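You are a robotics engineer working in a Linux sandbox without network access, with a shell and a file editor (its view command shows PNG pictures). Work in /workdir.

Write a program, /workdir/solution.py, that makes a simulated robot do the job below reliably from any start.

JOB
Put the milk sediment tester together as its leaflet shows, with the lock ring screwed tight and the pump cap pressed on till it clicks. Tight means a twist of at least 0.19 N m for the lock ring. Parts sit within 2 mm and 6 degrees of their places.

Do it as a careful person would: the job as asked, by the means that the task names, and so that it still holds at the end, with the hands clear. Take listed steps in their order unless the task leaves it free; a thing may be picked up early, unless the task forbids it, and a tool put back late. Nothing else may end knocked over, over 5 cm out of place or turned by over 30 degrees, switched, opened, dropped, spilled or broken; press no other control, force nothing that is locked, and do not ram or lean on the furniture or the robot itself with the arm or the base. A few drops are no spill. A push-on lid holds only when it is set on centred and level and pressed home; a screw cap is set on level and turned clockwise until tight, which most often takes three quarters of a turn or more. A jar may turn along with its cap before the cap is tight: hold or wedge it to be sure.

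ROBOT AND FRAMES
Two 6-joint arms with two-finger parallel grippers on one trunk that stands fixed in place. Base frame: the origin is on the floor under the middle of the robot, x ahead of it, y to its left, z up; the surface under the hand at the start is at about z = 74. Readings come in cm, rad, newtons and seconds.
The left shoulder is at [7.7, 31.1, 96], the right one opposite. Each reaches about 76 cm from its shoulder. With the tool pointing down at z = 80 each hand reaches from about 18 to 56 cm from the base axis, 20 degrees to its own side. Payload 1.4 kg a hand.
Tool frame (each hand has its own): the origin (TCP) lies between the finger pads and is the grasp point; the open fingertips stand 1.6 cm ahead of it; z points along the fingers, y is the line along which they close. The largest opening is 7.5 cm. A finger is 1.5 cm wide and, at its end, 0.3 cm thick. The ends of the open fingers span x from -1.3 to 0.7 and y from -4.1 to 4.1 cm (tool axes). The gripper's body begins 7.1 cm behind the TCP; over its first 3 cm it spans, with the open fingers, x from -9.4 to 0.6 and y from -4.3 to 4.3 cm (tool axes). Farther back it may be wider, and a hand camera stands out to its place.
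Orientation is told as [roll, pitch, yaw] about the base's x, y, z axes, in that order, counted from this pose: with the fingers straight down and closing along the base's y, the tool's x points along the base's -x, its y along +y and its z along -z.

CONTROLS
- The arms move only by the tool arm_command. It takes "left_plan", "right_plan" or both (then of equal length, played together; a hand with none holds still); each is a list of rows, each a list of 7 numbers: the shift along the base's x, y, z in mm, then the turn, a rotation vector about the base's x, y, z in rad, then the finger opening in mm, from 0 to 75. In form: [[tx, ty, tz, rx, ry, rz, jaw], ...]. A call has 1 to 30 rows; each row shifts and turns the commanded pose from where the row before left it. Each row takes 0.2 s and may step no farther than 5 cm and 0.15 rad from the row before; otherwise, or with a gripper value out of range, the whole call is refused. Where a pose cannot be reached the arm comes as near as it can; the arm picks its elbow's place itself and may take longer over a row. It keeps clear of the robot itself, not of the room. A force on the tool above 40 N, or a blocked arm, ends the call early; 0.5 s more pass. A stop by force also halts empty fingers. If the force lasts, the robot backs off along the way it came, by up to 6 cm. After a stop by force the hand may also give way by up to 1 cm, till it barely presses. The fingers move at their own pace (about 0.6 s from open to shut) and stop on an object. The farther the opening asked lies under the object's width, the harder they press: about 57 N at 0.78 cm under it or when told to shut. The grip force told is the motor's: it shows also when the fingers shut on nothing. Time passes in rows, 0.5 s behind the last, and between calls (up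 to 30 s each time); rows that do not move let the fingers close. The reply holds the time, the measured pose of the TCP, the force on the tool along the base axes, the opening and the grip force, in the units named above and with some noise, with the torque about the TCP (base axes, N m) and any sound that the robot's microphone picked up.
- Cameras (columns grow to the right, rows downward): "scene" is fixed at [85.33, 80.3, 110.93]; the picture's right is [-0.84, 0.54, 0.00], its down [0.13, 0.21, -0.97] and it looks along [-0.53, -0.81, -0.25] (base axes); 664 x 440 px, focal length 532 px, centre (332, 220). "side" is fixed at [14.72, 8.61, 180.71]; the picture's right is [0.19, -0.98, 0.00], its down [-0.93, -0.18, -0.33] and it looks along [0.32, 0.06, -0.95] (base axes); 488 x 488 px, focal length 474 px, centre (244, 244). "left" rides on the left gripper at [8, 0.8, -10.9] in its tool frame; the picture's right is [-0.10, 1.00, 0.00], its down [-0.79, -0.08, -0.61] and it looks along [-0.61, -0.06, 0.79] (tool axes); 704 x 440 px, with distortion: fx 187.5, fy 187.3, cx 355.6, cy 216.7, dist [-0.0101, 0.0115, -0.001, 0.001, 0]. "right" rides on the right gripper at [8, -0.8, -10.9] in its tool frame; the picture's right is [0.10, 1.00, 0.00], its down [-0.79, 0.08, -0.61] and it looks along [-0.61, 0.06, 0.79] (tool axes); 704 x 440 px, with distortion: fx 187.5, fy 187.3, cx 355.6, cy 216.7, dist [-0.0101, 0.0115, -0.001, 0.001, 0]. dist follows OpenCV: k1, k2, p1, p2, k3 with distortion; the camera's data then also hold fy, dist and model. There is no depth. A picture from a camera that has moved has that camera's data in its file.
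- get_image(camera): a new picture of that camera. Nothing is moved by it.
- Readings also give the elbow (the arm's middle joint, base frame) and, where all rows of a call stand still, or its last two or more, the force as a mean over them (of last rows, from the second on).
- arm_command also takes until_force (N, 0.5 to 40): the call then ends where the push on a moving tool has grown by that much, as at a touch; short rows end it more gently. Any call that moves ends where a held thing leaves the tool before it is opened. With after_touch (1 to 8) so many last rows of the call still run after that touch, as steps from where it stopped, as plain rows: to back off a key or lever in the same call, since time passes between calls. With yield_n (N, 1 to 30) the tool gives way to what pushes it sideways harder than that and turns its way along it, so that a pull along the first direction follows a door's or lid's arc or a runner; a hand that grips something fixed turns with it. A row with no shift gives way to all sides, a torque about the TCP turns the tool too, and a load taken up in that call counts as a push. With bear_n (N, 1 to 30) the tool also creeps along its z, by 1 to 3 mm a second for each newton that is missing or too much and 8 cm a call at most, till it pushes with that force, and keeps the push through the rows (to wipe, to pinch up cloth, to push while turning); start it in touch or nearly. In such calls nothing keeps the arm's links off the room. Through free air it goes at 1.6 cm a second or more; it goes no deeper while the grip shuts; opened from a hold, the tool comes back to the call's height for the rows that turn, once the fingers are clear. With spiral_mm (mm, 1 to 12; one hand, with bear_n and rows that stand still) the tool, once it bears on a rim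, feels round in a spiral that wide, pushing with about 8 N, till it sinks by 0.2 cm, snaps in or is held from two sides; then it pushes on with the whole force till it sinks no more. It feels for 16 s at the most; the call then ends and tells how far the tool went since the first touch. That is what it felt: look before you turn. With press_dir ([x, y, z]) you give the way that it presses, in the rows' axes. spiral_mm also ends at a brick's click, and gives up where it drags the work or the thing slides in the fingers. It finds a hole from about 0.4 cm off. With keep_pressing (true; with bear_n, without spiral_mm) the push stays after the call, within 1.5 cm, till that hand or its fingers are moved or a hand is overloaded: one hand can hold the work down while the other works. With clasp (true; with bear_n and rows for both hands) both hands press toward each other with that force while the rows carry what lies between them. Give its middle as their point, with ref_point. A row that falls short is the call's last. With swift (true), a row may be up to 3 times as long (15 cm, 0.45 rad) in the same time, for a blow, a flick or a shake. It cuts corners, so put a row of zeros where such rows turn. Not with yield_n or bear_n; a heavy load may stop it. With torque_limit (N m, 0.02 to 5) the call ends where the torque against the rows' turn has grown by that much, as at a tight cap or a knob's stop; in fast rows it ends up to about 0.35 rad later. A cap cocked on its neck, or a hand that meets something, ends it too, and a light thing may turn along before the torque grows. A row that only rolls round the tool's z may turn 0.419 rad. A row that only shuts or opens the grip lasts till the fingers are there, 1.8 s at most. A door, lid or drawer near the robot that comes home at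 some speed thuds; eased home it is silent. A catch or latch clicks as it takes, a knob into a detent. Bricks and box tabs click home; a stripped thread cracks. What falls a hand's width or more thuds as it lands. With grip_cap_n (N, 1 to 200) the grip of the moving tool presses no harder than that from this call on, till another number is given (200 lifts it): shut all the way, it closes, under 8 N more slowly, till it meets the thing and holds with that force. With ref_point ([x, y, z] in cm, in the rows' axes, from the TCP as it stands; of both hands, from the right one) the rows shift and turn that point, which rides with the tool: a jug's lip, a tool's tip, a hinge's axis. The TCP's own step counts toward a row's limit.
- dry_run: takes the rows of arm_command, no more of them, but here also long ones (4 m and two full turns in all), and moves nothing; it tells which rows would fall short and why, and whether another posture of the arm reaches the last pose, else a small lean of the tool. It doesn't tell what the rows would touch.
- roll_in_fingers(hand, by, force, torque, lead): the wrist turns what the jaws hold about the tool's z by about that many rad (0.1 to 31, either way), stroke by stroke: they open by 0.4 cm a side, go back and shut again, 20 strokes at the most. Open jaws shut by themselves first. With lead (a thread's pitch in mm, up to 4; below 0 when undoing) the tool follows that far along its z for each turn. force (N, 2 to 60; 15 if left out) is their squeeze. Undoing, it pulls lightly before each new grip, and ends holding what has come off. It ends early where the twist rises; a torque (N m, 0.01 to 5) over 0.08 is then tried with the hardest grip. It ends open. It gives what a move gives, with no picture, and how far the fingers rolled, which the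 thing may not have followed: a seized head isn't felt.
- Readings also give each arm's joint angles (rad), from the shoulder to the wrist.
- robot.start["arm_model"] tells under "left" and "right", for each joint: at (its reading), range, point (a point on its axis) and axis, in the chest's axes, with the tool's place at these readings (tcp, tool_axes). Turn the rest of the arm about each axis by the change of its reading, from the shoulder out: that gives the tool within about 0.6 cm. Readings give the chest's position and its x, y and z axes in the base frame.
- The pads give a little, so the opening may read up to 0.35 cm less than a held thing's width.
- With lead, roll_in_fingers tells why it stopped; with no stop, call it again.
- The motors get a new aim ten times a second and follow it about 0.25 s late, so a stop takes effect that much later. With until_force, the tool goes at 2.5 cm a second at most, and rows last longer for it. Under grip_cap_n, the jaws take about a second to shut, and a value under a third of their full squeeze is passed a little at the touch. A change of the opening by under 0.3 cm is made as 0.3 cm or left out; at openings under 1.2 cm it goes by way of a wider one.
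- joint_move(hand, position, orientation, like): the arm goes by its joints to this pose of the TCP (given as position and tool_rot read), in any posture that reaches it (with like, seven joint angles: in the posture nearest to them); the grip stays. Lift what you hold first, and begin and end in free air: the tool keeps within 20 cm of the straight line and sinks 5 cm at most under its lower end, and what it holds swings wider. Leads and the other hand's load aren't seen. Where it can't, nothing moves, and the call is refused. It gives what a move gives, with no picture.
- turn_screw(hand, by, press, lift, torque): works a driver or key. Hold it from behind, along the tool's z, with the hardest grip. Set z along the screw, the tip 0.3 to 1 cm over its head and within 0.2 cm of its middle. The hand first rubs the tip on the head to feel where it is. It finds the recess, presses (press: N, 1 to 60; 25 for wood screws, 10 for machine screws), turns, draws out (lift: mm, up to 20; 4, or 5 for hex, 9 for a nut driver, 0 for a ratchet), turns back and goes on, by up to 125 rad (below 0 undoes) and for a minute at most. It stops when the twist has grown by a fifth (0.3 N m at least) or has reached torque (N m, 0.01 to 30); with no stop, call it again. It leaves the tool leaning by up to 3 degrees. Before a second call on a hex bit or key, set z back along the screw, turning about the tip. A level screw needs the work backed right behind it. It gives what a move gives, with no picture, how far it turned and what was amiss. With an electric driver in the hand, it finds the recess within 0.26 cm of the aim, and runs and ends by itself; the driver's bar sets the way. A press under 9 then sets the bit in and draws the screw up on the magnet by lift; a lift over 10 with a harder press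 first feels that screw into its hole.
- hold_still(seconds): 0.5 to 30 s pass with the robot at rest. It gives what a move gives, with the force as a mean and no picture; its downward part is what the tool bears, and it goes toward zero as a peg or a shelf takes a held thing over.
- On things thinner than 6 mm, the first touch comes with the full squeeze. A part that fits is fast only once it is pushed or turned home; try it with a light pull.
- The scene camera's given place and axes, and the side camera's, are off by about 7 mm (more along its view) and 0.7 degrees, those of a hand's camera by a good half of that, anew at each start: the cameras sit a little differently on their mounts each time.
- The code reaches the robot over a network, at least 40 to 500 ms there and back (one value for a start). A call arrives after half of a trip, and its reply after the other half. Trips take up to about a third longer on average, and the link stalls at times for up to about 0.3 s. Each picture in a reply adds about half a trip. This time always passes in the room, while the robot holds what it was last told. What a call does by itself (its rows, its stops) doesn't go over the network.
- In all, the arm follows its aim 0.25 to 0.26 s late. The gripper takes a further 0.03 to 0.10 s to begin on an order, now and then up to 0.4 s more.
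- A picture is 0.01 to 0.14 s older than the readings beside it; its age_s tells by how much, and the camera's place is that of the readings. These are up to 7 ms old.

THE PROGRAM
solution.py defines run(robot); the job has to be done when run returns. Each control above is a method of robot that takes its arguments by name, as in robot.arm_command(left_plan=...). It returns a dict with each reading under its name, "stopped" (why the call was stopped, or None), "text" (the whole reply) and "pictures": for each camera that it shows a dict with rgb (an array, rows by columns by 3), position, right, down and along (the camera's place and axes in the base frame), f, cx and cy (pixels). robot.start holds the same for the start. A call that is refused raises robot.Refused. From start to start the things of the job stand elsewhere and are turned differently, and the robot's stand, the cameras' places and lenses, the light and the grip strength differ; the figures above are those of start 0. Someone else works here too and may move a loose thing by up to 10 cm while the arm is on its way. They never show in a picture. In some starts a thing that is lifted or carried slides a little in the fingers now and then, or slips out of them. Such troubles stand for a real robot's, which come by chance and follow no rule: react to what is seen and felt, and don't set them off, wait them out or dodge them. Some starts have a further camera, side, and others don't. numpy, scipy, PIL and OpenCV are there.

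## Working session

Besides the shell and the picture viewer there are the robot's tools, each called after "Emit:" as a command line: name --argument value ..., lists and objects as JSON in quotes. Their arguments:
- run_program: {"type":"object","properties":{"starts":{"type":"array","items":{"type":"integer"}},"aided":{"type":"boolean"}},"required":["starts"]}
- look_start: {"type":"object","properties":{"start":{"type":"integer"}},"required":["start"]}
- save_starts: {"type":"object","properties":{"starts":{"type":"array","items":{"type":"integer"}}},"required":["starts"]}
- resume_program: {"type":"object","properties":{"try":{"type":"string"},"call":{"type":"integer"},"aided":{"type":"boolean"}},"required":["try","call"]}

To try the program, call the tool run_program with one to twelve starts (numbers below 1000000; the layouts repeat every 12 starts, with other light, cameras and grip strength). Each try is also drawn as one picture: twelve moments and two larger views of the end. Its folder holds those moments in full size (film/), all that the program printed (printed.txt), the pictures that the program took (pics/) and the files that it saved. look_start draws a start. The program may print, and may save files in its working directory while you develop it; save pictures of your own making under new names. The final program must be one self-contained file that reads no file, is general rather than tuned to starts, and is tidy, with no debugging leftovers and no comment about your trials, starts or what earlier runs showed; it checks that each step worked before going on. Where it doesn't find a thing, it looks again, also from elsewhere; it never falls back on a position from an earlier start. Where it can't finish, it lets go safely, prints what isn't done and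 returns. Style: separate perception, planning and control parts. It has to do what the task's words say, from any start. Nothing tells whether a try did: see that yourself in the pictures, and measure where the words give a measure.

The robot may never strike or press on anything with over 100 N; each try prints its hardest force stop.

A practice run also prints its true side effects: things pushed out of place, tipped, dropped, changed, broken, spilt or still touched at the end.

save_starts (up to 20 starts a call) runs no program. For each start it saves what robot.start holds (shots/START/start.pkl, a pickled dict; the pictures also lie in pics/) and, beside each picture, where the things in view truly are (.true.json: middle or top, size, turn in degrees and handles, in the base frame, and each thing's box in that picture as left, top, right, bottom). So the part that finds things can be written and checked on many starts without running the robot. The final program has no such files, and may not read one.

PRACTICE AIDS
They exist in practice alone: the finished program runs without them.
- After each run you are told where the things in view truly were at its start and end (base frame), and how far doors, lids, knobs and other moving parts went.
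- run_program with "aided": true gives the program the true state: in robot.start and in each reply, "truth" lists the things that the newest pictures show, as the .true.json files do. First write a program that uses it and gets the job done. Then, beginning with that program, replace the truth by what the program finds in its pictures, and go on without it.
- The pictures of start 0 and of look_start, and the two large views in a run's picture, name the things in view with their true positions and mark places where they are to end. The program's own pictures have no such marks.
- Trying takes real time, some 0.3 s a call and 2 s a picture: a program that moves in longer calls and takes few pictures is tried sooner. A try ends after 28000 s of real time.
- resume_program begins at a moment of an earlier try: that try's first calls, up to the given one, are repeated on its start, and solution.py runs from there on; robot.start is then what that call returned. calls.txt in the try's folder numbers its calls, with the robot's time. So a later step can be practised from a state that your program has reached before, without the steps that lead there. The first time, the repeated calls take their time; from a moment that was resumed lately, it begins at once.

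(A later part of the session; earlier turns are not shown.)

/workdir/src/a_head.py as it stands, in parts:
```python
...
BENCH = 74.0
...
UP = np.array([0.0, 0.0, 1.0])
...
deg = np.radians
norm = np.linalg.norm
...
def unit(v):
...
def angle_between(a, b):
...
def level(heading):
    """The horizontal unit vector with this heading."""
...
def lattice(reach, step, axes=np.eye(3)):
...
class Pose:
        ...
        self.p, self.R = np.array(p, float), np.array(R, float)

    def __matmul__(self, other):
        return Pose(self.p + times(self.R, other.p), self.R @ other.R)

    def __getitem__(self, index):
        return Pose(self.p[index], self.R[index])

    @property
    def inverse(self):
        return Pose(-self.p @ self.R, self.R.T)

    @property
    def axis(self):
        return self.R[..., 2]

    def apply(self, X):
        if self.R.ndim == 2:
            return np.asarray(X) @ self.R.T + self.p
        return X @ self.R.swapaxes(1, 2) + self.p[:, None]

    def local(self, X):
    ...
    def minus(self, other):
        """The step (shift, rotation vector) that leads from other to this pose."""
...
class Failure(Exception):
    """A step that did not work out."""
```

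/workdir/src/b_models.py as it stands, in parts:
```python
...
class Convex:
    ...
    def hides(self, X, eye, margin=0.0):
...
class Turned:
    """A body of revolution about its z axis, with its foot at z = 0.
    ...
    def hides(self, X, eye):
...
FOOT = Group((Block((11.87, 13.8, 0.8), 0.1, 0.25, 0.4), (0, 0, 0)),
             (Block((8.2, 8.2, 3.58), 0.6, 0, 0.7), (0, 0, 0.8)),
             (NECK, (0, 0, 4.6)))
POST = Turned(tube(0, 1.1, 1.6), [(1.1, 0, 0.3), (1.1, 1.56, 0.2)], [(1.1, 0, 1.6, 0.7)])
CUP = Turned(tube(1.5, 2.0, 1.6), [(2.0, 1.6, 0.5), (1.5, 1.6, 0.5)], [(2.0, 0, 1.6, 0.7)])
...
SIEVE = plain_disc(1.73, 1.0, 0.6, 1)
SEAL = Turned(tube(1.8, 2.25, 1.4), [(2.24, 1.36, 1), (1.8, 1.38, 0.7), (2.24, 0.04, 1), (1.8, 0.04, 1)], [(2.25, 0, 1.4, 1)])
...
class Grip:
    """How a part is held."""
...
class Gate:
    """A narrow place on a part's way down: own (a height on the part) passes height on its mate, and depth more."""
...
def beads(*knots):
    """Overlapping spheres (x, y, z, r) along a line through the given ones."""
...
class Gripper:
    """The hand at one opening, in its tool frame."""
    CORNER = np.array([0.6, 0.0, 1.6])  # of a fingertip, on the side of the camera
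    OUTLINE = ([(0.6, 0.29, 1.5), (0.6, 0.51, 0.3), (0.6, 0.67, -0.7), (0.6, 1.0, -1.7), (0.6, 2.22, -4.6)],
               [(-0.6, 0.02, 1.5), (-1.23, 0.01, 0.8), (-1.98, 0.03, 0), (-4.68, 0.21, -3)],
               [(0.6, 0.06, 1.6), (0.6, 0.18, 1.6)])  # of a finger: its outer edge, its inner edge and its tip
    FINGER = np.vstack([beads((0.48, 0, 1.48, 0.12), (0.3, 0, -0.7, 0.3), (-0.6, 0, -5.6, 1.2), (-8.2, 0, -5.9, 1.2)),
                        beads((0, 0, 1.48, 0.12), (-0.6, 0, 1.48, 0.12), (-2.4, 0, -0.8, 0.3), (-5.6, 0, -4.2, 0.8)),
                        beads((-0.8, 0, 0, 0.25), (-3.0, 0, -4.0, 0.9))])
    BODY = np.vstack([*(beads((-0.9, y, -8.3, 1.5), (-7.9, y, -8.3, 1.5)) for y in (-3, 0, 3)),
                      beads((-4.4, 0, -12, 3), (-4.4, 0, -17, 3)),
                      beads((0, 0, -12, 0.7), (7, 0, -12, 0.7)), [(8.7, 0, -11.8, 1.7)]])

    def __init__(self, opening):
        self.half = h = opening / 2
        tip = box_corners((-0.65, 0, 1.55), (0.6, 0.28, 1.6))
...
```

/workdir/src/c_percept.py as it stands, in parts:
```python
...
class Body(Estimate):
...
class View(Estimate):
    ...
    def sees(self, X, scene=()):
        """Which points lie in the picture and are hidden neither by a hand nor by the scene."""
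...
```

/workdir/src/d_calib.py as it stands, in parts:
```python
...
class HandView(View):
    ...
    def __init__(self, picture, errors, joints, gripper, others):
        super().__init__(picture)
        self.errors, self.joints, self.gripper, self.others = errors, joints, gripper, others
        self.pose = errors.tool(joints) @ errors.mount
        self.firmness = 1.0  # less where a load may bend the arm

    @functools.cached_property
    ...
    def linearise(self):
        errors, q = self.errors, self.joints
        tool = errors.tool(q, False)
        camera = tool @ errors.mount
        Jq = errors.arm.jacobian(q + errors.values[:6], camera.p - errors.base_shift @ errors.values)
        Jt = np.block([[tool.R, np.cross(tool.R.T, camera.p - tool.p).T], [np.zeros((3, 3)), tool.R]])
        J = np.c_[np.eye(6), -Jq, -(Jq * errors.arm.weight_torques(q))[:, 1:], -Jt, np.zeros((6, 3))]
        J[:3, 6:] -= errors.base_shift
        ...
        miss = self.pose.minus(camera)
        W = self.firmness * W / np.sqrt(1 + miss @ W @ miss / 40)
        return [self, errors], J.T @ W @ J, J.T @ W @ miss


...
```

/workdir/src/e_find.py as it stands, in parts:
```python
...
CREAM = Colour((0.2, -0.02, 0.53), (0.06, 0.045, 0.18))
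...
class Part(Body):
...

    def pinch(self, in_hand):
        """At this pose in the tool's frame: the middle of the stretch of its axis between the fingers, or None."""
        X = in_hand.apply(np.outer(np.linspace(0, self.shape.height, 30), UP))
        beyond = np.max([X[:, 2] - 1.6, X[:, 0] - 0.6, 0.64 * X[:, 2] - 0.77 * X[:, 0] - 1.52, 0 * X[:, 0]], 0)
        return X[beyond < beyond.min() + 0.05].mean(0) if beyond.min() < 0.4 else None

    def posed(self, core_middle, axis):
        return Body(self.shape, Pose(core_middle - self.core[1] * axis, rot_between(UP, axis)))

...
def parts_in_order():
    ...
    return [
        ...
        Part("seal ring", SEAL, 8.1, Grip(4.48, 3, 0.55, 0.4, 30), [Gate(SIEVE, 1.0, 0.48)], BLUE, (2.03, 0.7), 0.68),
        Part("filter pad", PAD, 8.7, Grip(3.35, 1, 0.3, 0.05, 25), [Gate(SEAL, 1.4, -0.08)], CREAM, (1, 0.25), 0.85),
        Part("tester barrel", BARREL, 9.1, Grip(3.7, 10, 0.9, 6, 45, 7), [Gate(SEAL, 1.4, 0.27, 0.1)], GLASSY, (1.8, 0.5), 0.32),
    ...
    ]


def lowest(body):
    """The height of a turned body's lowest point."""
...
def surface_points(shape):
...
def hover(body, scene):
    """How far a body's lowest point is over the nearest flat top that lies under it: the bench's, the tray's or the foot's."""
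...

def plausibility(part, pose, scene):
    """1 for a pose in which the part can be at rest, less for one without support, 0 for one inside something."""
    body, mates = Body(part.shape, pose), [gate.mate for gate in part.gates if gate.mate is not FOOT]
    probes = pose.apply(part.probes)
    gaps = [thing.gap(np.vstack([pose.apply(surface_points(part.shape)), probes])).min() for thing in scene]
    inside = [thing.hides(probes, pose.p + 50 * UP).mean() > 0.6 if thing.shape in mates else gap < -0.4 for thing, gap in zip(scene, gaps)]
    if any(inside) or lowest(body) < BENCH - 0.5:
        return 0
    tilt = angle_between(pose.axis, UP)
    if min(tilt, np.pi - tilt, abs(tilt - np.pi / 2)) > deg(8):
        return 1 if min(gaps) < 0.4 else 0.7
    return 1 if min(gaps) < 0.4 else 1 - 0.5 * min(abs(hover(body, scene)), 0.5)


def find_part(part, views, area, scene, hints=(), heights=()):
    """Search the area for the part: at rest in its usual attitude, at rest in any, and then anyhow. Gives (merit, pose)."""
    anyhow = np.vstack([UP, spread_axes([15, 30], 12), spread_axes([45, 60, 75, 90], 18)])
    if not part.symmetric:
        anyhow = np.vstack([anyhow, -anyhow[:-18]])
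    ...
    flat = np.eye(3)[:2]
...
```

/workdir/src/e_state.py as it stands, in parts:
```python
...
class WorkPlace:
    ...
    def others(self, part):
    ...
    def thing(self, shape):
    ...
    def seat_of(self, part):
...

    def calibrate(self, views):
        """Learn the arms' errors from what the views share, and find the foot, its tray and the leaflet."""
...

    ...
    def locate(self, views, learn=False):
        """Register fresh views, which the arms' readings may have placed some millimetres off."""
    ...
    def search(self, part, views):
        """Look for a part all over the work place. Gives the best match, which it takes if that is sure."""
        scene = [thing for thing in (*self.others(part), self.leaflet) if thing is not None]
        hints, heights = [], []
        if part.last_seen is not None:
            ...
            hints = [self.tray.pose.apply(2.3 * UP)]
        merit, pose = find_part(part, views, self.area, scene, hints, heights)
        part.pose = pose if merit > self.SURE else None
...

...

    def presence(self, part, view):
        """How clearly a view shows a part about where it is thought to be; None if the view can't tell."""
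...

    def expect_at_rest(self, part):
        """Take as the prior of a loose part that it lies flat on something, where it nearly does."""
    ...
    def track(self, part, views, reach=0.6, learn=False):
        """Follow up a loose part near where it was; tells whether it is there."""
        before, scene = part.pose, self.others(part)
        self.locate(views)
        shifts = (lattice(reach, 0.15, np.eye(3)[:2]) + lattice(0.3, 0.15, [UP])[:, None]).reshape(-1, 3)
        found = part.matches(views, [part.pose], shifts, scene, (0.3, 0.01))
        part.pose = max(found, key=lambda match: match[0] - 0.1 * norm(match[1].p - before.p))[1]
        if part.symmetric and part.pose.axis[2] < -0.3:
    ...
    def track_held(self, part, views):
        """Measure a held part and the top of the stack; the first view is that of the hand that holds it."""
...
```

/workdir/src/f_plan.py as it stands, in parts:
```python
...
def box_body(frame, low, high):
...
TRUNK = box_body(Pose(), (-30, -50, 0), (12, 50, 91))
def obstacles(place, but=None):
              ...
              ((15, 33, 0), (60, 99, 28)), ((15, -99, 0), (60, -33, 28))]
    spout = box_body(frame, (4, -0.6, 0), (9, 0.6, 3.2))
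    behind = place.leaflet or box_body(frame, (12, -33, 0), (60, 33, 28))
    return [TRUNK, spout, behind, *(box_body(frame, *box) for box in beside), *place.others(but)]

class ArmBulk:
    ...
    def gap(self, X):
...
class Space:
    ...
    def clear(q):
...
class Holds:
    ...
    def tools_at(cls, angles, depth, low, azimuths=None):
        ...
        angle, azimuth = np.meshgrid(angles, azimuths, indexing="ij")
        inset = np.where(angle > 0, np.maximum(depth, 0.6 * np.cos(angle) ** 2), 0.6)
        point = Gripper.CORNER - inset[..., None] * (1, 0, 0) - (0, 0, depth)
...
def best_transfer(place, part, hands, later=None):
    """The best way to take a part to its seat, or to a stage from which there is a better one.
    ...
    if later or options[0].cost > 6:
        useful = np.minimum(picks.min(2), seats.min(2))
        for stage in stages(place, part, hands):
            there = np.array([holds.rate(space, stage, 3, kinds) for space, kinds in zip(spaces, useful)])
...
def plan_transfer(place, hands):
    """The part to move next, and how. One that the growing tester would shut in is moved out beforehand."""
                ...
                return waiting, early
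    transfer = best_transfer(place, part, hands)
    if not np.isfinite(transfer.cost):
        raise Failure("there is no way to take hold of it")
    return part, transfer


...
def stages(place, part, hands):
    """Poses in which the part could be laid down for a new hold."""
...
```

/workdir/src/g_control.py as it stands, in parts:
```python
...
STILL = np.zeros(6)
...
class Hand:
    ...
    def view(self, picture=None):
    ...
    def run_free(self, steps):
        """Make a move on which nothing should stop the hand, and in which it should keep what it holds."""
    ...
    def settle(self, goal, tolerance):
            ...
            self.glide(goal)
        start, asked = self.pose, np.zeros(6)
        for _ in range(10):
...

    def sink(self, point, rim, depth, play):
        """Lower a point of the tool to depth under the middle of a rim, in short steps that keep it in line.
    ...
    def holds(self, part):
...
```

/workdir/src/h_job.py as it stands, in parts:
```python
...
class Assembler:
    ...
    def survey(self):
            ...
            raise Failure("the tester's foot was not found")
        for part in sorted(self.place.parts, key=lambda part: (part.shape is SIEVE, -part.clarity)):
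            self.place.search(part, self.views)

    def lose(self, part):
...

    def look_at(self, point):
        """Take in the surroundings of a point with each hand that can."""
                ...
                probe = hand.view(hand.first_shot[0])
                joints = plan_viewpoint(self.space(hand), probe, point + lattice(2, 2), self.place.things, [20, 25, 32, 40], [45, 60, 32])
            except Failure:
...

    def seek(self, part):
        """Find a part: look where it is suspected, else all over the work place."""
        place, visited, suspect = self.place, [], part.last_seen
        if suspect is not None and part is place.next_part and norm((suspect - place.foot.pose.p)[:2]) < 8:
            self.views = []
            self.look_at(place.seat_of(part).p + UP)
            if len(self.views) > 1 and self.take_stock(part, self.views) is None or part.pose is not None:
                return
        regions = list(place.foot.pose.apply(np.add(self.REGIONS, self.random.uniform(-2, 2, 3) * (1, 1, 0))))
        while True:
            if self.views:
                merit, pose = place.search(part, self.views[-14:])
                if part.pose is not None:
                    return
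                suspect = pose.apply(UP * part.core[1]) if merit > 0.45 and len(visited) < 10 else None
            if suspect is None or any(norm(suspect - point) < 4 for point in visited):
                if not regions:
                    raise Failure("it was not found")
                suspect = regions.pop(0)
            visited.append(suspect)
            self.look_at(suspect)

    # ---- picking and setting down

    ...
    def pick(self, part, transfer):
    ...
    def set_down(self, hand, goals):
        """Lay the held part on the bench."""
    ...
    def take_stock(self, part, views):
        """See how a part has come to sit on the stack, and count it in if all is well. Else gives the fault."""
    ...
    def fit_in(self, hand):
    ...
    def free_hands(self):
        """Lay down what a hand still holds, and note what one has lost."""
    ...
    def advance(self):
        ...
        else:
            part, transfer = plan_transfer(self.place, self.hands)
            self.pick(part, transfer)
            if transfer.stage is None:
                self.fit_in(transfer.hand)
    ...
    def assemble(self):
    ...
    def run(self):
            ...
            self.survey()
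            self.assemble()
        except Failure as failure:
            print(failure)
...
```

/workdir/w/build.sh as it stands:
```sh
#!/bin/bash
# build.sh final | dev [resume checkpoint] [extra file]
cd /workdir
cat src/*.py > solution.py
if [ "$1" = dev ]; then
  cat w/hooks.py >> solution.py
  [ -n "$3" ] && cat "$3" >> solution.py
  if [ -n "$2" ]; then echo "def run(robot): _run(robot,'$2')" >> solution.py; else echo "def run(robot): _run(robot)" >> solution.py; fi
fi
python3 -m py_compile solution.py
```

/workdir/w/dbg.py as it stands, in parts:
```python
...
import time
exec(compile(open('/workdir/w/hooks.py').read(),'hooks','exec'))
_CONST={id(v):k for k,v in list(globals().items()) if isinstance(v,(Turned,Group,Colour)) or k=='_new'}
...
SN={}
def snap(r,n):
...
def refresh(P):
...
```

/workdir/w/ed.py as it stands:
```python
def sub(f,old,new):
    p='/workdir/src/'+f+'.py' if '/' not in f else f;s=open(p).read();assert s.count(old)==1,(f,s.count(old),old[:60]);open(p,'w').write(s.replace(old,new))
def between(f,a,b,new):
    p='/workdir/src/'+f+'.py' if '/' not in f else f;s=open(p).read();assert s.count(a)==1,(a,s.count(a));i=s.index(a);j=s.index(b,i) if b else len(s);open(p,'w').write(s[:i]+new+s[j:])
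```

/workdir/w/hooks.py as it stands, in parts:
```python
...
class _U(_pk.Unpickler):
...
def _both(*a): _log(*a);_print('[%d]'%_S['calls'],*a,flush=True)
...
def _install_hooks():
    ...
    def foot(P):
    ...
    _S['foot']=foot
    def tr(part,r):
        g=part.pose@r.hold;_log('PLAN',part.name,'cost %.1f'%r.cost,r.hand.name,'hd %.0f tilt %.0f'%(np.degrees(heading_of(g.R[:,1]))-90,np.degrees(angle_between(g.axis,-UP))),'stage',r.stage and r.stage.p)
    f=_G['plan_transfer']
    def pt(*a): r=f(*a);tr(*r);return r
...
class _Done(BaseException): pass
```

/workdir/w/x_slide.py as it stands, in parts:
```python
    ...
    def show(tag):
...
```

```bash
cd /workdir/w; cat > e2.py <<'EOF'
from ed import *
# --- dead ends
sub('a_head','''    """A step that did not work out."""
''','''    """A step that did not work out."""


class DeadEnd(Exception):
    """A state from which the job can't be finished."""
''')
sub('b_models','''POST = Turned(''','''DRAIN = np.array([8.5, 0.0, 0.0])  # where the foot's drain tube runs down into the bench
POST = Turned(''')
sub('f_plan','''    spout = box_body(frame, (4, -0.6, 0), (9, 0.6, 3.2))
''','''    drain = box_body(frame, (4, -0.6, 0), DRAIN + (0.5, 0.6, 3.2))
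''')
sub('f_plan','return [TRUNK, spout, behind,','return [TRUNK, drain, behind,')
sub('e_state','''    def calibrate(self, views):''','''    def is_caught(self, part):
        """Whether a part lies threaded on the drain tube, which is closed at both ends."""
        offset = self.foot.pose.local(part.middle) - DRAIN
        return norm(offset[:2]) < part.shape.outline[:, 0].min() - 0.2 and offset[2] < 2

    def calibrate(self, views):''')
# --- staging: only the promising kinds of holds
sub('f_plan','''        useful = np.minimum(picks.min(2), seats.min(2))
''','''        useful = np.minimum(*(np.where(costs < costs.min() + 3, 0, np.inf) for costs in (picks.min(2), seats.min(2) + holds.costs)))
''')
# --- pinch
between('e_find','    def pinch(self, in_hand):','    def posed(','''    def pinch(self, in_hand):
        """At this pose in the tool's frame: the middle of the stretch of its axis between the fingers, or None."""
        X = in_hand.apply(np.outer(np.linspace(0, self.shape.height, 30), UP))
        beyond = (X @ Gripper.GRASP[:, :3].T - Gripper.GRASP[:, 3]).max(1).clip(min=0)
        return X[beyond < beyond.min() + 0.05].mean(0) if beyond.min() < min(0.4, 0.15 + 0.25 * self.shape.height) else None

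''')
sub('b_models','''    OUTLINE = (''','''    GRASP = np.array([(0, 0, 1, 1.6), (1, 0, 0, 0.6), (-0.77, 0, 0.64, 1.52), (0, 1, 0, 0.4), (0, -1, 0, 0.4)])  # planes round where they pinch
    OUTLINE = (''')
# --- plausibility
between('e_find','def plausibility(','def find_part(','''def plausibility(part, pose, scene):
    """1 for a pose in which the part can be at rest, less for one without support, 0 for one inside something."""
    body = Body(part.shape, pose)
    corners = [r * level(np.arange(10) * np.pi / 5) + z * UP for r, z in part.shape.outline]
    points = pose.apply(np.vstack([surface_points(part.shape), part.probes, *corners]))
    touched = [thing for thing in scene if thing.gap(points).min() < 0.4]
    tester = [thing for thing in touched if isinstance(thing, Part) and thing.pose.p[2] > BENCH + 5]
    if lowest(body) < BENCH - 0.5 or any(thing.gap(points).min() < -0.4 for thing in touched if thing not in tester):
        return 0
    if tester:
        return float(not any(thing.hides(pose.apply(part.probes), pose.p + 50 * UP).mean() > 0.6 for thing in tester))
    tilt = angle_between(pose.axis, UP)
    steady = min(tilt, np.pi - tilt, abs(tilt - np.pi / 2)) < deg(8)
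    support = 1 - np.clip(abs(hover(body, scene)) - 0.15, 0, 0.3) if steady or touched else 0.7
    return max(support, 0.9 * any(isinstance(thing, Part) or thing.shape is FOOT for thing in touched))


''')
between('e_state','''        hints, heights = [], []''','''        merit, pose = find_part''','''        hints = [] if part.last_seen is None else [part.last_seen]
        heights = [5.2, part.seat + part.core[1]] if hints else []
        if part.shape is SIEVE and all(norm(hint - self.sieve_post) > 1 for hint in hints):
            hints.append(self.sieve_post)
''')
sub('e_state','''    @property
    def next_part(self):''','''    @property
    def sieve_post(self):
        return self.tray.pose.apply(2.3 * UP)

    @property
    def next_part(self):''')
between('e_state','    def presence(','    def expect_at_rest','')
sub('e_state','''        self.locate(views)
        shifts = (lattice(reach,''','''        self.locate(views)
        if max(view.sees(part.pose.apply(surface_points(part.shape)), scene).mean() for view in views) < 0.35:
            return True
        shifts = (lattice(reach,''')
sub('e_state','"""Follow up a loose part near where it was; tells whether it is there."""','"""Follow up a loose part near where it was; tells whether it is there, for all that the views show."""')
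sub('d_calib','''        self.firmness = 1.0  # less where a load may bend the arm
''','')
sub('d_calib','W = self.firmness * W /','W = W /')
# --- job
sub('h_job','''        for part in sorted(self.place.parts, key=lambda part: (part.shape is SIEVE, -part.clarity)):
            self.place.search(part, self.views)
''','''        for part in sorted(self.place.parts, key=lambda part: -part.clarity):
            if part.shape is SIEVE:  # it has no colour of its own, and needs a closer look
                part.last_seen = self.place.sieve_post
            else:
                self.place.search(part, self.views)
''')
sub('h_job','def look_at(self, point):','def look_at(self, point, elevations):')
sub('h_job','[20, 25, 32, 40], [45, 60, 32])','[18, 22, 26, 32, 40], elevations)')
between('h_job','    def seek(self, part):','    # ---- picking','''    def seek(self, part):
        """Find a part: look where it is suspected, else all over the work place."""
        place, visited, suspect = self.place, [], part.last_seen
        if suspect is not None and part is place.next_part and norm((suspect - place.foot.pose.p)[:2]) < 8:
            self.views = []
            self.look_at(place.seat_of(part).p + UP, [40, 55, 30])
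            if len(self.views) > 1 and self.take_stock(part, self.views) is None or part.pose is not None:
                return
        regions = list(place.foot.pose.apply(np.add(self.REGIONS, self.random.uniform(-2, 2, 3) * (1, 1, 0))))
        while part.pose is None:
            if suspect is None or any(norm(suspect - point) < 4 for point in visited):
                if not regions:
                    raise Failure("it was not found")
                suspect = regions.pop(0)
            visited.append(suspect)
            self.look_at(suspect, [68, 55, 42, 30])
            merit, pose = place.search(part, self.views[-14:])
            suspect = pose.apply(UP * part.core[1]) if merit > 0.45 and len(visited) < 10 else None

''')
sub('h_job','''        else:
            part, transfer = plan_transfer(self.place, self.hands)
''','''        elif self.place.is_caught(part):
            raise DeadEnd(f"the {part.name} lies threaded on the drain tube, and can't be taken off it without force")
        else:
            part, transfer = plan_transfer(self.place, self.hands)
            if not np.isfinite(transfer.cost):
                self.lose(part)
                raise Failure("there is no way to take hold of it")
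''')
sub('f_plan','''    transfer = best_transfer(place, part, hands)
    if not np.isfinite(transfer.cost):
        raise Failure("there is no way to take hold of it")
    return part, transfer
''','''    return part, best_transfer(place, part, hands)
''')
sub('h_job','''            self.assemble()
        except Failure as failure:''','''            self.assemble()
        except (Failure, DeadEnd) as failure:''')
sub('/workdir/w/hooks.py',"    def tr(part,r):\n","    def tr(part,r):\n        if r.hand is None or not np.isfinite(r.cost): return\n")
EOF
python3 e2.py; export OMP_NUM_THREADS=1 OPENBLAS_NUM_THREADS=1; ./build.sh dev; python3 t42.py 4 & S=260 python3 t25.py 032_start1 50 51 52 53 54 55; wait
```

```text
50 track_held 0.45055743261318876 edges 0.42 n=41 colour 0.67 [-2.33 -0.52 -0.22] 1
51 track_held 0 edges 0.33 n=87 colour 0.67 [ 2.5   1.78 -4.85] 6
52 track_held 0 edges 0.08 n=95 colour 0.61 [ 1.62  2.23 -7.06] 14
53 track_held 0 edges 0.30 n=86 colour 0.71 [ 3.85  3.6  -4.88] 2
54 track_held 0.32690156708883594 edges 0.28 n=83 colour 0.70 [ 2.36  1.47 -3.14] 1
55 track_held 0.6557284710655366 edges 0.56 n=40 colour 0.66 [ 4.71 -0.63 -2.3 ] 1
4 [pump later 7.1 now 7.1 r hd   28 tilt  39 ang 106 STAGE] | drai 0.2 | siev 0.0 | seal 0.0 | filt 0.0 | [pump later 7.1 now 7.1 r hd   28 tilt  39 ang 106 STAGE] | test 0.0 | lock 2.0 | pump 7.1 l hd  -24 tilt  52 ang 129 STAGE | pump 0.3 26s
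```

View /workdir/w/a.png

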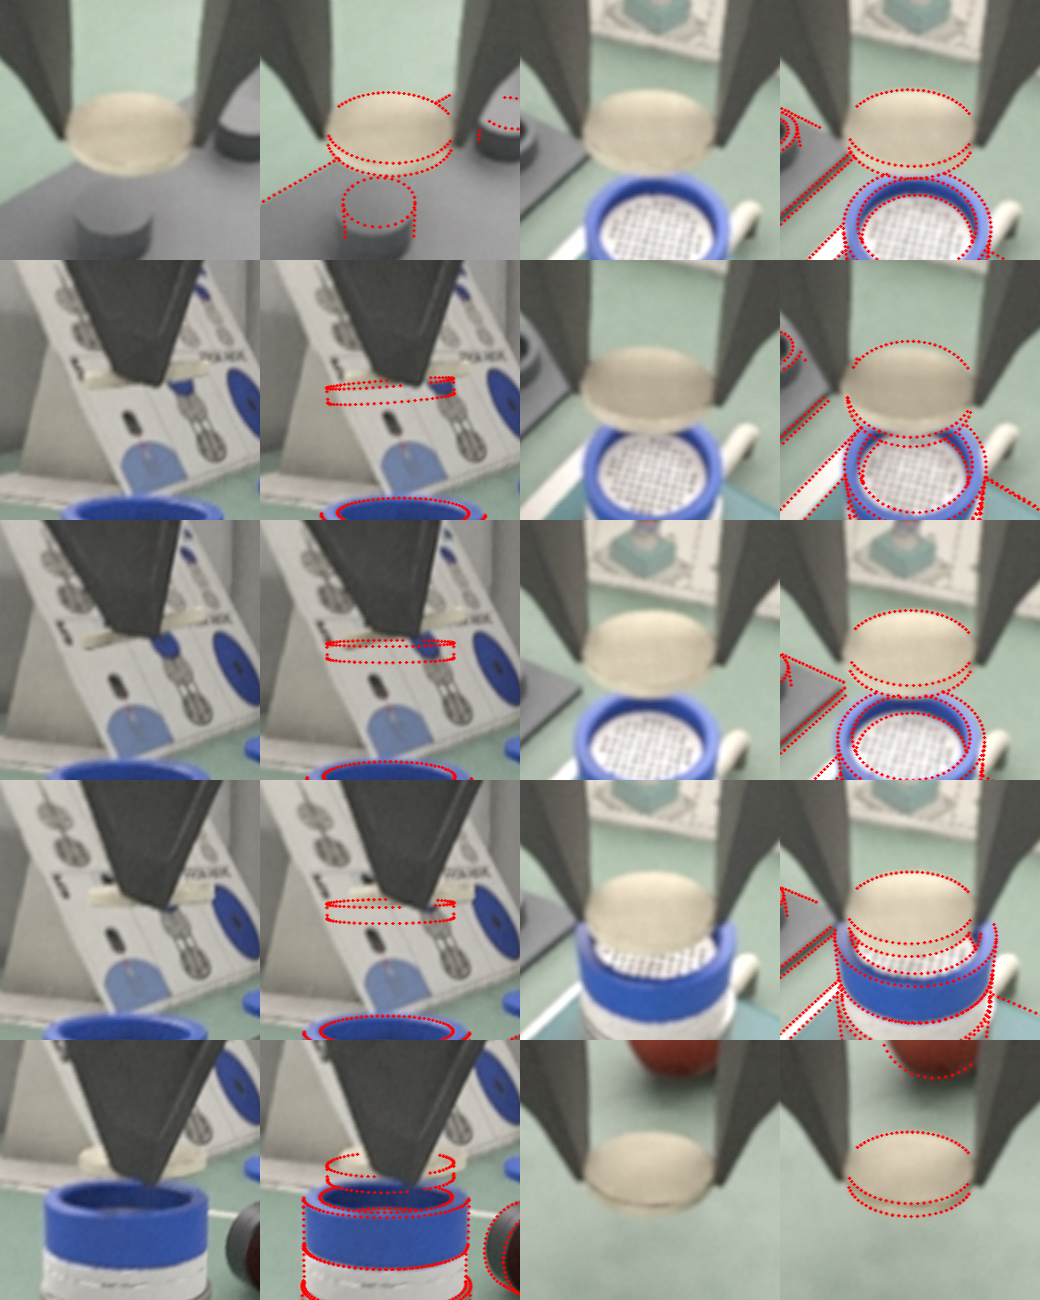

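```bash
cd /workdir/w; cat > t47.py <<'EOF'
from dbg import *
# chain the held measurements: t47 RUNS name
for run in sys.argv[1].split(','):
  snap(run,1);prev=None;o=[]
  for n,s in SN[run].items():
    if s[1]!='track_held': prev=None;continue
    P,a,k,T=snap(run,n);refresh(P);part,views=a[:2]
    if not part.name.startswith(sys.argv[2]): continue
    if prev: part.in_hand,part.doubt=prev
    r=P.track_held(part,views);prev=part.in_hand,part.doubt
    t=T[part.name];el=[np.degrees(np.arcsin(unit(v.pose.p-part.middle)[2])) for v in views]
    print(run,n,len(views),'%.2f'%r,[round(part.merit([v],P.others(part)),2) for v in views],((part.middle-t['centre'])*10).round(1),'tilt %.0f/%d'%(np.degrees(angle_between(part.pose.axis,UP)),t['tilt']),'in hand',part.in_hand.apply(UP*part.shape.height/2),'el',np.round(el))
EOF
export OMP_NUM_THREADS=1 OPENBLAS_NUM_THREADS=1; python3 t47.py 032_start1,032_start4,031_start0,031_start3,031_start4,031_start5,032_start2 filt | sed 's/np.float64//g'
```

```text
032_start1 50 1 0.45 [(0.45)] [-2.3 -0.5 -0.2] tilt 2/1 in hand [0.17 0.02 1.63] el [35.]
032_start1 51 2 0.45 [(0.53), (0.31)] [-1.4 -1.  -0.6] tilt 7/6 in hand [ 0.28 -0.02  1.49] el [41.  3.]
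032_start1 52 2 0.40 [(0.43), (0.32)] [-1.  -0.2 -1.2] tilt 16/14 in hand [0.26 0.02 1.47] el [49.  2.]
032_start1 53 2 0.45 [(0.61), (0.25)] [-0.2 -0.8 -0.9] tilt 3/2 in hand [0.29 0.   1.46] el [37.  3.]
032_start1 54 2 0.53 [(0.49), (0.22)] [-0.4 -0.4 -0.3] tilt 4/1 in hand [ 0.28 -0.    1.4 ] el [36. 11.]
032_start1 55 1 0.61 [(0.61)] [ 1.6 -1.4  0.1] tilt 3/1 in hand [0.24 0.01 1.5 ] el [36.]
032_start1 56 1 0.58 [(0.58)] [ 1.7 -1.9 -0.4] tilt 2/1 in hand [0.23 0.01 1.54] el [36.]
032_start4 39 1 0.47 [(0.47)] [-0.5 -0.4  0.7] tilt 2/1 in hand [0.2  0.   1.43] el [32.]
032_start4 40 2 0.62 [(0.67), (0.33)] [-1.  -0.3 -0.1] tilt 1/1 in hand [0.16 0.   1.48] el [31. 14.]
032_start4 41 2 0.57 [(0.65), (0.39)] [-0.4  1.  -0.4] tilt 0/1 in hand [ 0.12 -0.    1.56] el [30. 15.]
032_start4 42 2 0.65 [(0.61), (0.43)] [-0.9  0.5 -0.6] tilt 0/2 in hand [ 0.16 -0.02  1.5 ] el [30. 22.]
032_start4 43 2 0.74 [(0.68), (0.51)] [-0.6 -0.1 -0.9] tilt 2/3 in hand [ 0.17 -0.03  1.49] el [29. 23.]
032_start4 44 2 0.64 [(0.43), (0.53)] [-0.1  0.3 -0.7] tilt 2/2 in hand [ 0.16 -0.05  1.54] el [30. 23.]
032_start4 45 2 0.62 [(0.49), (0.51)] [-0.5  0.5 -0.5] tilt 3/1 in hand [ 0.2  -0.02  1.44] el [33. 20.]
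032_start4 46 2 0.67 [(0.57), (0.49)] [-0.7  0.4 -0.1] tilt 1/2 in hand [ 0.15 -0.    1.51] el [29. 21.]
032_start4 47 2 0.72 [(0.65), (0.51)] [-0.3  0.1 -0. ] tilt 1/3 in hand [ 0.17 -0.01  1.5 ] el [29. 22.]
032_start4 48 2 0.75 [(0.72), (0.49)] [-0.7  0.8 -0.8] tilt 3/4 in hand [ 0.15 -0.02  1.52] el [28. 23.]
032_start4 49 2 0.69 [(0.53), (0.54)] [-0.2  0.5 -0.4] tilt 2/3 in hand [ 0.15 -0.02  1.52] el [28. 23.]
032_start4 50 2 0.65 [(0.53), (0.5)] [ 0.4 -0.2 -0.5] tilt 3/2 in hand [0.11 0.01 1.58] el [33. 20.]
032_start4 51 2 0.65 [(0.55), (0.57)] [-0.6  0.7  0.3] tilt 0/2 in hand [ 0.15 -0.01  1.51] el [30. 20.]
032_start4 52 2 0.66 [(0.62), (0.43)] [-0.3  0.3 -0.2] tilt 1/2 in hand [ 0.17 -0.02  1.5 ] el [30. 22.]
032_start4 53 2 0.75 [(0.66), (0.54)] [-0.1  0.4 -0.5] tilt 2/3 in hand [ 0.17 -0.03  1.5 ] el [29. 23.]
031_start0 64 1 0.75 [(0.75)] [ 0.2 -1.3  0.1] tilt 2/0 in hand [ 0.02 -0.    1.69] el [28.]
031_start0 65 2 0.52 [(0.41), (0.41)] [-0.9 -1.8 -0.2] tilt 2/1 in hand [0.1  0.01 1.56] el [27. 14.]
031_start0 66 2 0.54 [(0.4), (0.44)] [-0.4 -1.6 -0.2] tilt 1/2 in hand [ 0.1  -0.    1.55] el [26. 14.]
031_start0 67 2 0.70 [(0.69), (0.36)] [-1.2 -0.8 -0.4] tilt 1/2 in hand [0.1  0.03 1.54] el [26. 22.]
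031_start0 68 2 0.73 [(0.69), (0.39)] [-0.9 -2.  -0.2] tilt 2/3 in hand [0.11 0.   1.51] el [25. 22.]
031_start0 69 2 0.65 [(0.52), (0.4)] [-1.1 -2.   0.2] tilt 1/2 in hand [0.12 0.02 1.52] el [26. 22.]
031_start0 70 2 0.53 [(0.71), (0.15)] [-0.7 -1.2 -0.2] tilt 8/6 in hand [ 0.13 -0.    1.51] el [34. 19.]
031_start0 71 2 0.69 [(0.64), (0.2)] [-1.2 -1.2  0.2] tilt 8/6 in hand [0.14 0.01 1.51] el [34. 21.]
031_start0 72 2 0.73 [(0.66), (0.4)] [-1.5 -1.8  0.5] tilt 7/6 in hand [ 0.12 -0.01  1.48] el [33. 22.]
031_start3 120 1 0.48 [(0.48)] [ 1.6  3.  -0.8] tilt 3/1 in hand [0.15 0.01 1.61] el [26.]
031_start3 121 2 0.66 [(0.6), (0.29)] [1.1 1.1 0.1] tilt 3/1 in hand [0.28 0.   1.42] el [25. 15.]
031_start3 122 2 0.62 [(0.5), (0.29)] [ 1.6  0.9 -0.2] tilt 1/1 in hand [0.29 0.02 1.41] el [24. 15.]
031_start3 123 2 0.73 [(0.62), (0.23)] [ 0.8  0.2 -0.9] tilt 0/2 in hand [ 0.31 -0.01  1.42] el [23. 23.]
031_start3 124 2 0.65 [(0.56), (0.21)] [ 0.8  1.1 -0.1] tilt 2/4 in hand [ 0.3  -0.    1.43] el [22. 23.]
031_start4 87 1 0.53 [(0.53)] [ 0.5  1.  -0.7] tilt 2/0 in hand [0.19 0.01 1.66] el [38.]
031_start4 88 2 0.58 [(0.61), (0.41)] [0.5 0.5 0.1] tilt 2/1 in hand [ 0.25 -0.    1.55] el [38. 17.]
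031_start4 89 2 0.54 [(0.63), (0.32)] [ 1.1  0.1 -0.1] tilt 0/2 in hand [ 0.26 -0.01  1.55] el [36. 17.]
031_start4 90 2 0.57 [(0.57), (0.29)] [ 1.2  0.1 -0.5] tilt 1/3 in hand [ 0.28 -0.01  1.53] el [35. 22.]
031_start4 91 2 0.68 [(0.72), (0.32)] [ 0.6 -0.1 -0.1] tilt 1/3 in hand [ 0.28 -0.01  1.53] el [35. 23.]
031_start5 86 1 0.69 [(0.69)] [ 1.6 -2.5 -0.3] tilt 1/1 in hand [ 0.18 -0.01  1.74] el [17.]
031_start5 87 2 0.52 [(0.68), (0.22)] [ 1.6 -2.4  0.3] tilt 1/1 in hand [ 0.21 -0.02  1.68] el [16. 17.]
031_start5 88 2 0.58 [(0.53), (0.25)] [-0.3 -1.   0.6] tilt 0/1 in hand [ 0.37 -0.01  1.46] el [17. 18.]
031_start5 89 2 0.56 [(0.57), (0.21)] [-0.9 -0.9  0.2] tilt 1/1 in hand [ 0.39 -0.01  1.43] el [17. 23.]
031_start5 90 2 0.56 [(0.59), (0.25)] [-0.8 -0.2  0.9] tilt 1/1 in hand [0.39 0.   1.43] el [15. 23.]
031_start5 91 2 0.70 [(0.7), (0.36)] [-0.4 -0.7  0.8] tilt 1/1 in hand [ 0.37 -0.01  1.45] el [17. 23.]
031_start5 92 2 0.55 [(0.45), (0.26)] [-0.2 -1.1  1. ] tilt 1/1 in hand [ 0.36 -0.02  1.48] el [16. 21.]
031_start5 93 2 0.51 [(0.36), (0.27)] [ 0.1 -0.9  0.7] tilt 1/0 in hand [0.41 0.   1.41] el [16. 21.]
031_start5 94 2 0.61 [(0.61), (0.3)] [-0.6 -0.7  0.2] tilt 2/2 in hand [ 0.39 -0.    1.42] el [14. 23.]
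031_start5 95 2 0.60 [(0.51), (0.35)] [-0.4 -0.8  0. ] tilt 1/1 in hand [ 0.38 -0.    1.45] el [16. 23.]
031_start5 96 2 0.55 [(0.43), (0.27)] [-0.5 -1.1  0. ] tilt 1/1 in hand [ 0.43 -0.02  1.39] el [16. 22.]
031_start5 97 2 0.51 [(0.44), (0.23)] [-0.4 -0.1 -0.1] tilt 0/1 in hand [ 0.42 -0.01  1.38] el [16. 23.]
031_start5 98 2 0.53 [(0.54), (0.2)] [-0.6 -0.9  0.3] tilt 1/2 in hand [ 0.36 -0.01  1.46] el [15. 23.]
031_start5 99 2 0.65 [(0.58), (0.29)] [-0.1 -1.2  0.3] tilt 1/1 in hand [0.33 0.   1.5 ] el [16. 23.]
031_start5 100 2 0.56 [(0.55), (0.15)] [-0.4 -1.  -0.1] tilt 6/6 in hand [ 0.38 -0.04  1.47] el [23. 21.]
031_start5 101 2 0.56 [(0.52), (0.23)] [ 0.3 -1.7  0.3] tilt 7/6 in hand [ 0.34 -0.04  1.51] el [22. 22.]
031_start5 102 2 0.65 [(0.76), (0.13)] [-0.3 -0.5  0.4] tilt 6/6 in hand [ 0.38 -0.01  1.44] el [22. 23.]
031_start5 103 2 0.64 [(0.74), (0.18)] [0.2 0.1 0.6] tilt 6/5 in hand [ 0.37 -0.01  1.44] el [21. 23.]
031_start5 104 2 0.57 [(0.54), (0.16)] [-0.1 -1.1  0.6] tilt 6/6 in hand [ 0.35 -0.02  1.51] el [22. 22.]
031_start5 105 2 0.55 [(0.47), (0.25)] [-0.4 -0.6  0.7] tilt 1/1 in hand [ 0.39 -0.02  1.45] el [16. 22.]
031_start5 106 2 0.54 [(0.52), (0.28)] [-0.1 -0.5  0.8] tilt 2/2 in hand [0.37 0.   1.47] el [15. 23.]
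031_start5 107 2 0.59 [(0.6), (0.28)] [-0.6 -1.1  0.4] tilt 2/2 in hand [ 0.35 -0.01  1.49] el [14. 23.]
031_start5 108 2 0.61 [(0.53), (0.35)] [ 0.1 -1.   0.5] tilt 1/1 in hand [ 0.35 -0.    1.49] el [16. 23.]
031_start5 109 2 0.56 [(0.49), (0.25)] [-0.5 -1.3  0.9] tilt 1/1 in hand [ 0.35 -0.02  1.48] el [16. 21.]
031_start5 110 2 0.51 [(0.53), (0.18)] [-0.5 -0.7  0.6] tilt 0/1 in hand [ 0.38 -0.01  1.43] el [16. 23.]
031_start5 111 2 0.49 [(0.54), (0.16)] [-0.6 -0.8  0.6] tilt 1/2 in hand [ 0.37 -0.    1.46] el [14. 23.]
031_start5 112 2 0.63 [(0.58), (0.27)] [-0.5 -1.   0.7] tilt 1/1 in hand [ 0.34 -0.01  1.5 ] el [16. 23.]
031_start5 113 2 0.48 [(0.35), (0.17)] [ 0.  -0.2  0.6] tilt 5/6 in hand [0.38 0.   1.46] el [17. 21.]
031_start5 114 2 0.53 [(0.52), (0.21)] [-0.3 -1.4  0.2] tilt 5/6 in hand [ 0.35 -0.01  1.48] el [17. 22.]
031_start5 115 2 0.54 [(0.5), (0.3)] [-0.  -0.7  0.1] tilt 5/6 in hand [ 0.38 -0.01  1.47] el [16. 22.]
031_start5 116 2 0.63 [(0.59), (0.42)] [ 0.1 -0.4  0.4] tilt 6/6 in hand [ 0.34 -0.02  1.49] el [18. 22.]
031_start5 117 2 0.53 [(0.41), (0.34)] [ 0.3 -0.7  0.5] tilt 2/2 in hand [ 0.35 -0.01  1.51] el [16. 21.]
031_start5 118 2 0.59 [(0.51), (0.43)] [-0.1 -1.2  0.6] tilt 3/2 in hand [ 0.35 -0.01  1.51] el [16. 22.]
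031_start5 119 2 0.47 [(0.44), (0.2)] [ 0.  -0.5  0.7] tilt 2/2 in hand [ 0.42 -0.01  1.34] el [15. 23.]
```

```bash
cd /workdir/w; cat > e2.py <<'EOF'
from ed import *
sub('e_find','Grip(3.35, 1, 0.3, 0.05, 25), [Gate(SEAL, 1.4, -0.08)], CREAM, (1, 0.25), 0.85)','Grip(3.35, 1, 0.17, 0.25, 15), [Gate(SEAL, 1.4, 0.0)], CREAM, (1, 0.25), 0.75)')
sub('f_plan','np.maximum(depth, 0.6 * np.cos(angle) ** 2), 0.6)','np.clip(0.6 * np.cos(angle) ** 2, depth, 2 * depth), 0.6)')
sub('b_models','''beads((0.48, 0, 1.48, 0.12), (0.3''','''beads((0.48, 0, 1.6, 0.12), (0.3''')
sub('b_models','''beads((0, 0, 1.48, 0.12), (-0.6, 0, 1.48, 0.12),''','''beads((0, 0, 1.6, 0.12), (-0.6, 0, 1.6, 0.12),''')
between('g_control','''        start, asked = self.pose, np.zeros(6)''','''    def sink(''','''        start, asked, lag = self.pose, STILL, STILL
        for _ in range(10):
            miss = goal.minus(self.pose)
            askew = norm(miss[3:]) > 0.014
            if not askew and (np.abs(miss[:3]) < tolerance).all():
                return
            if norm(lag[:3]) > 1.0:
                break
            step = miss * np.repeat([0.85, askew], 3) / max(1, norm(miss[:3]), 10 * norm(miss[3:]))
            self.run_free([step])
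            asked = asked + step
            lag = asked - self.pose.minus(start)
        self.run_free([-lag / 2] * 2)
        if norm(goal.p - self.pose.p) > 0.5:
            raise Failure("something is in the hand's way")

''')
EOF
python3 e2.py; cat > x_pad.py <<'EOF'
def _exp(self):
    P=self.place;part=P.next_part
    for k,F in enumerate((1,1,2,4,7,1)):
        part.grip.force=F
        try:
            self.free_hands()
            if part.pose is None: self.seek(part)
            _,t=plan_transfer(P,self.hands);h=t.hand
            self.pick(part,t);_both('picked F',F,'open',h.opening,'true',_S['truth'][part.name]['centre'],'corner over pad foot %.2f'%part.in_hand.local(Gripper.CORNER)[2])
            if k<5: self.set_down(h,list(stages(P,part,[h])))
            else: self.fit_in(h)
        except Failure as f: _both('FAIL',f)
        for h in self.hands: h.tried.clear()
    raise _Done()
Assembler.assemble=_exp
EOF
./build.sh dev /workdir/runs/032_start1/ck_265.pkl w/x_pad.py
```

```text
(no output)
```

Emit:
resume_program --try "032_start1" --call 265 --aided true

```text
start 1: the program ran to its end; ended at 673 s after 218 calls; force stops 0; side effects: none; picture: runs/036_start1/film.png
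truly, at the start (base frame, cm): drain insert middle [59.1, -1.9, 75.1], turned -39.0 degrees; sieve disc middle [47.6, 3.7, 76.1], turned -89.0 degrees; seal ring middle [52.9, 21.4, 74.7], turned 105.0 degrees; filter pad middle [43.5, 3.3, 76.4], turned -90.0 degrees; tester barrel middle [49.5, -38.9, 79.0], turned -114.0 degrees; lock ring middle [38.6, -16.5, 76.2], turned 27.0 degrees; pump cap middle [51.9, -27.7, 76.4], turned -38.0 degrees; test sample middle [39.0, 41.0, 78.0], turned -90.0 degrees; test sample middle [39.0, 48.5, 78.0], turned -90.0 degrees; test sample middle [39.0, 33.5, 78.0], turned -90.0 degrees; test sample middle [46.5, 41.0, 78.0], turned -90.0 degrees; test sample middle [46.5, 48.5, 78.0], turned -90.0 degrees; test sample middle [46.5, 33.5, 78.0], turned -90.0 degrees; rubber stopper middle [37.8, -60.5, 75.9], turned -90.0 degrees; rubber stopper middle [37.8, -66.5, 75.9], turned -90.0 degrees; rubber stopper middle [43.0, -60.5, 75.9], turned -90.0 degrees
truly, at the end (base frame, cm): drain insert middle [52.0, -10.0, 80.9], turned -27.0 degrees; sieve disc middle [52.0, -10.1, 82.2], turned -68.0 degrees; seal ring middle [51.9, -10.1, 82.8], turned 56.0 degrees; filter pad middle [52.0, -10.1, 82.9], turned -89.0 degrees; tester barrel middle [49.5, -38.9, 79.0], turned -114.0 degrees; lock ring middle [38.6, -16.5, 76.2], turned 27.0 degrees; pump cap middle [51.9, -27.7, 76.4], turned -38.0 degrees; leaflet middle [82.7, -2.1, 87.3], turned -79.0 degrees; test sample middle [54.0, 33.5, 78.0], turned -90.0 degrees; test sample middle [46.5, 33.5, 78.0], turned -90.0 degrees; test sample middle [39.0, 33.5, 78.0], turned -90.0 degrees; test sample middle [46.5, 41.0, 78.0], turned -90.0 degrees; test sample middle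 [61.5, 41.0, 78.0], turned -90.0 degrees; test sample middle [39.0, 41.0, 78.0], turned -90.0 degrees; clamp knob middle [46.0, -52.5, 75.1], turned -90.0 degrees
[290] picked F 1 open 3.35 true [43.4, 3.0, 78.8] corner over pad foot 0.24
[316] picked F 1 open 3.31 true [37.5, -29.9, 76.7] corner over pad foot 0.11
[343] picked F 2 open 3.31 true [37.4, -29.7, 76.8] corner over pad foot 0.18
[375] picked F 4 open 3.28 true [37.7, -30.0, 77.0] corner over pad foot 0.34
[400] picked F 7 open 3.31 true [37.2, -29.9, 76.7] corner over pad foot 0.26
[424] picked F 1 open 3.31 true [37.3, -29.9, 76.8] corner over pad foot 0.21
[483] FAIL it does not sit properly
[483] TRUE off drai [0 0 0] siev [ 0 -1  0] seal [-1 -1  0] filt [ 0 -1  0] test [ -25 -289  -91] lock [-134  -65  -61] pump [  -1 -177 -197]
[483] END real 115s cpu 21s stack 3
```

```bash
cd /workdir; cut -c1-190 runs/036_start1/log.txt | tail -42; cd w; export OMP_NUM_THREADS=1 OPENBLAS_NUM_THREADS=1; n=$(grep -o '#[0-9]* held' ../runs/036_start1/log.txt | tail -1 | tr -dc 0-9); S=300 python3 t25.py 036_start1 $((n-2)) $((n-1)) $n
```

```text
[341 492s] shut right 3.31
[343 494s] #16 held filter 0.59 off [-142.9 -198.4  -62. ] tilt 2.5/1  est-true [ 2.  -1.2 -1.3] tilt 2/1 in hand [0.25 0.02 1.94]
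[343 494s] picked F 2 open 3.31 true [37.4, -29.7, 76.8] corner over pad foot 0.18
[345 497s] #17 held filter 0.66 off [-136.5 -198.9  -54.9] tilt 0.5/2  est-true [ 2.4 -0.7 -1.2] tilt 1/2 in hand [0.22 0.01 1.98]
[347 500s] #18 held filter 0.61 off [-137.5 -201.7  -76. ] tilt 0.9/2  est-true [ 2.3 -1.6 -0.3] tilt 1/2 in hand [0.28 0.04 1.9 ]
[351 506s] PLAN filter pad cost 0.9 right hd 15 tilt 20 stage None
[356 512s] #19 track filter pad True 0.90  est-true [ 1.3 -1.9 -0.1] tilt 0/0
[360 517s] #20 track filter pad True 0.87  est-true [ 1.1 -1.7 -0.2] tilt 0/0
[371 531s] #21 track filter pad True 0.72  est-true [ 1.6 -2.  -0.2] tilt 0/0
[373 535s] shut right 3.28
[375 537s] #22 held filter 0.63 off [-139.5 -201.8  -58.9] tilt 1.6/0  est-true [ 2.4 -1.6 -0.2] tilt 2/0 in hand [0.27 0.01 2.09]
[375 537s] picked F 4 open 3.28 true [37.7, -30.0, 77.0] corner over pad foot 0.34
[377 540s] #23 held filter 0.65 off [-137.  -199.9  -56.1] tilt 0.3/1  est-true [ 2.9 -0.8 -0.4] tilt 0/1 in hand [0.28 0.02 2.1 ]
[379 543s] #24 held filter 0.66 off [-137.3 -199.8  -77.7] tilt 1.0/2  est-true [ 3.5 -0.6 -1. ] tilt 1/2 in hand [ 0.27 -0.01  2.11]
[383 549s] PLAN filter pad cost 1.0 right hd -0 tilt 21 stage None
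[388 555s] #25 track filter pad True 0.90  est-true [ 1.3 -0.7 -0.1] tilt 0/0
[392 560s] #26 track filter pad True 0.84  est-true [ 1.5 -0.3 -0.1] tilt 0/0
[396 565s] #27 track filter pad True 0.75  est-true [ 1.1 -0.2 -0.2] tilt 0/0
[398 569s] shut right 3.31
[400 571s] #28 held filter 0.54 off [-143.8 -200.1  -63.2] tilt 2.2/1  est-true [ 3.2 -1.  -1.5] tilt 2/1 in hand [0.41 0.02 1.96]
[400 571s] picked F 7 open 3.31 true [37.2, -29.9, 76.7] corner over pad foot 0.26
[402 574s] #29 held filter 0.60 off [-138.1 -200.1  -55.2] tilt 0.6/1  est-true [ 2.7 -0.9 -0.5] tilt 1/1 in hand [0.42 0.02 1.94]
[404 577s] #30 held filter 0.64 off [-135.2 -200.1  -77.8] tilt 2.2/2  est-true [ 4.6  0.  -2.1] tilt 2/2 in hand [0.3  0.01 2.15]
[408 583s] PLAN filter pad cost 1.6 right hd 20 tilt 22 stage None
[413 589s] #31 track filter pad True 0.91  est-true [ 1.5 -1.3 -0.1] tilt 0/0
[416 593s] #32 track filter pad True 0.89  est-true [ 1.7 -1.2 -0.2] tilt 0/0
[420 598s] #33 track filter pad True 0.74  est-true [ 1.4 -1.7 -0.1] tilt 0/0
[422 602s] shut right 3.31
[424 604s] #34 held filter 0.53 off [-143.  -200.5  -61.3] tilt 1.8/0  est-true [ 3.  -1.3 -0.5] tilt 2/0 in hand [0.36 0.01 1.92]
[424 604s] picked F 1 open 3.31 true [37.3, -29.9, 76.8] corner over pad foot 0.21
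[432 619s] top merit 0.88
[434 619s] #35 held filter 0.48 off [-2.1 -0.2 34.5] tilt 0.8/1 true off [-3.  0. 36.] in hand [0.41 0.03 1.85]
[441 627s] #36 held filter 0.59 off [-1.5  0.  13. ] tilt 0.9/2 true off [-2.  1. 13.] in hand [ 0.46 -0.    1.75]
[450 637s] #37 held filter 0.50 off [ 0.8 -1.   7.7] tilt 1.2/2 true off [0. 0. 8.] in hand [0.47 0.03 1.73]
[453 639s] #38 held filter 0.64 off [-2.  -2.5  7.8] tilt 2.0/1 true off [-3. -2.  8.] in hand [0.48 0.01 1.74]
[458 644s] #39 held filter 0.55 off [-1.  -0.8 19.2] tilt 1.3/3 true off [-1.  1. 19.] in hand [ 0.51 -0.    1.64]
[464 651s] #40 held filter 0.63 off [ 0.8 -0.1 11.4] tilt 2.1/3 true off [ 0.  1. 11.] in hand [ 0.49 -0.01  1.7 ]
[477 666s] #41 held filter 0.71 off [ 0.1 -0.4  8.6] tilt 4.0/4 true off [0. 1. 9.] in hand [ 0.5  -0.01  1.67]
[483 672s] #42 held filter 0.86 off [-1.  -2.7  3.2] tilt 10.4/0 true off [ 0. -1.  0.] in hand [ 0.5  -0.01  1.67]
[483 672s] FAIL it does not sit properly
[483 672s] TRUE off drai [0 0 0] siev [ 0 -1  0] seal [-1 -1  0] filt [ 0 -1  0] test [ -25 -289  -91] lock [-134  -65  -61] pump [  -1 -177 -197]
[483 672s] END real 115s cpu 21s stack 3
40 track_held 0.628709816640599 edges 0.48 n=87 colour 0.70 [-0.34 -0.99  0.1 ] 3
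41 track_held 0.7108941561518042 edges 0.55 n=85 colour 0.70 [-1.04 -1.4  -0.7 ] 4
42 inspect 0.8644593469378332 edges 0.71 n=52 colour 0.46 [-1.77 -1.56  2.88] 0
```

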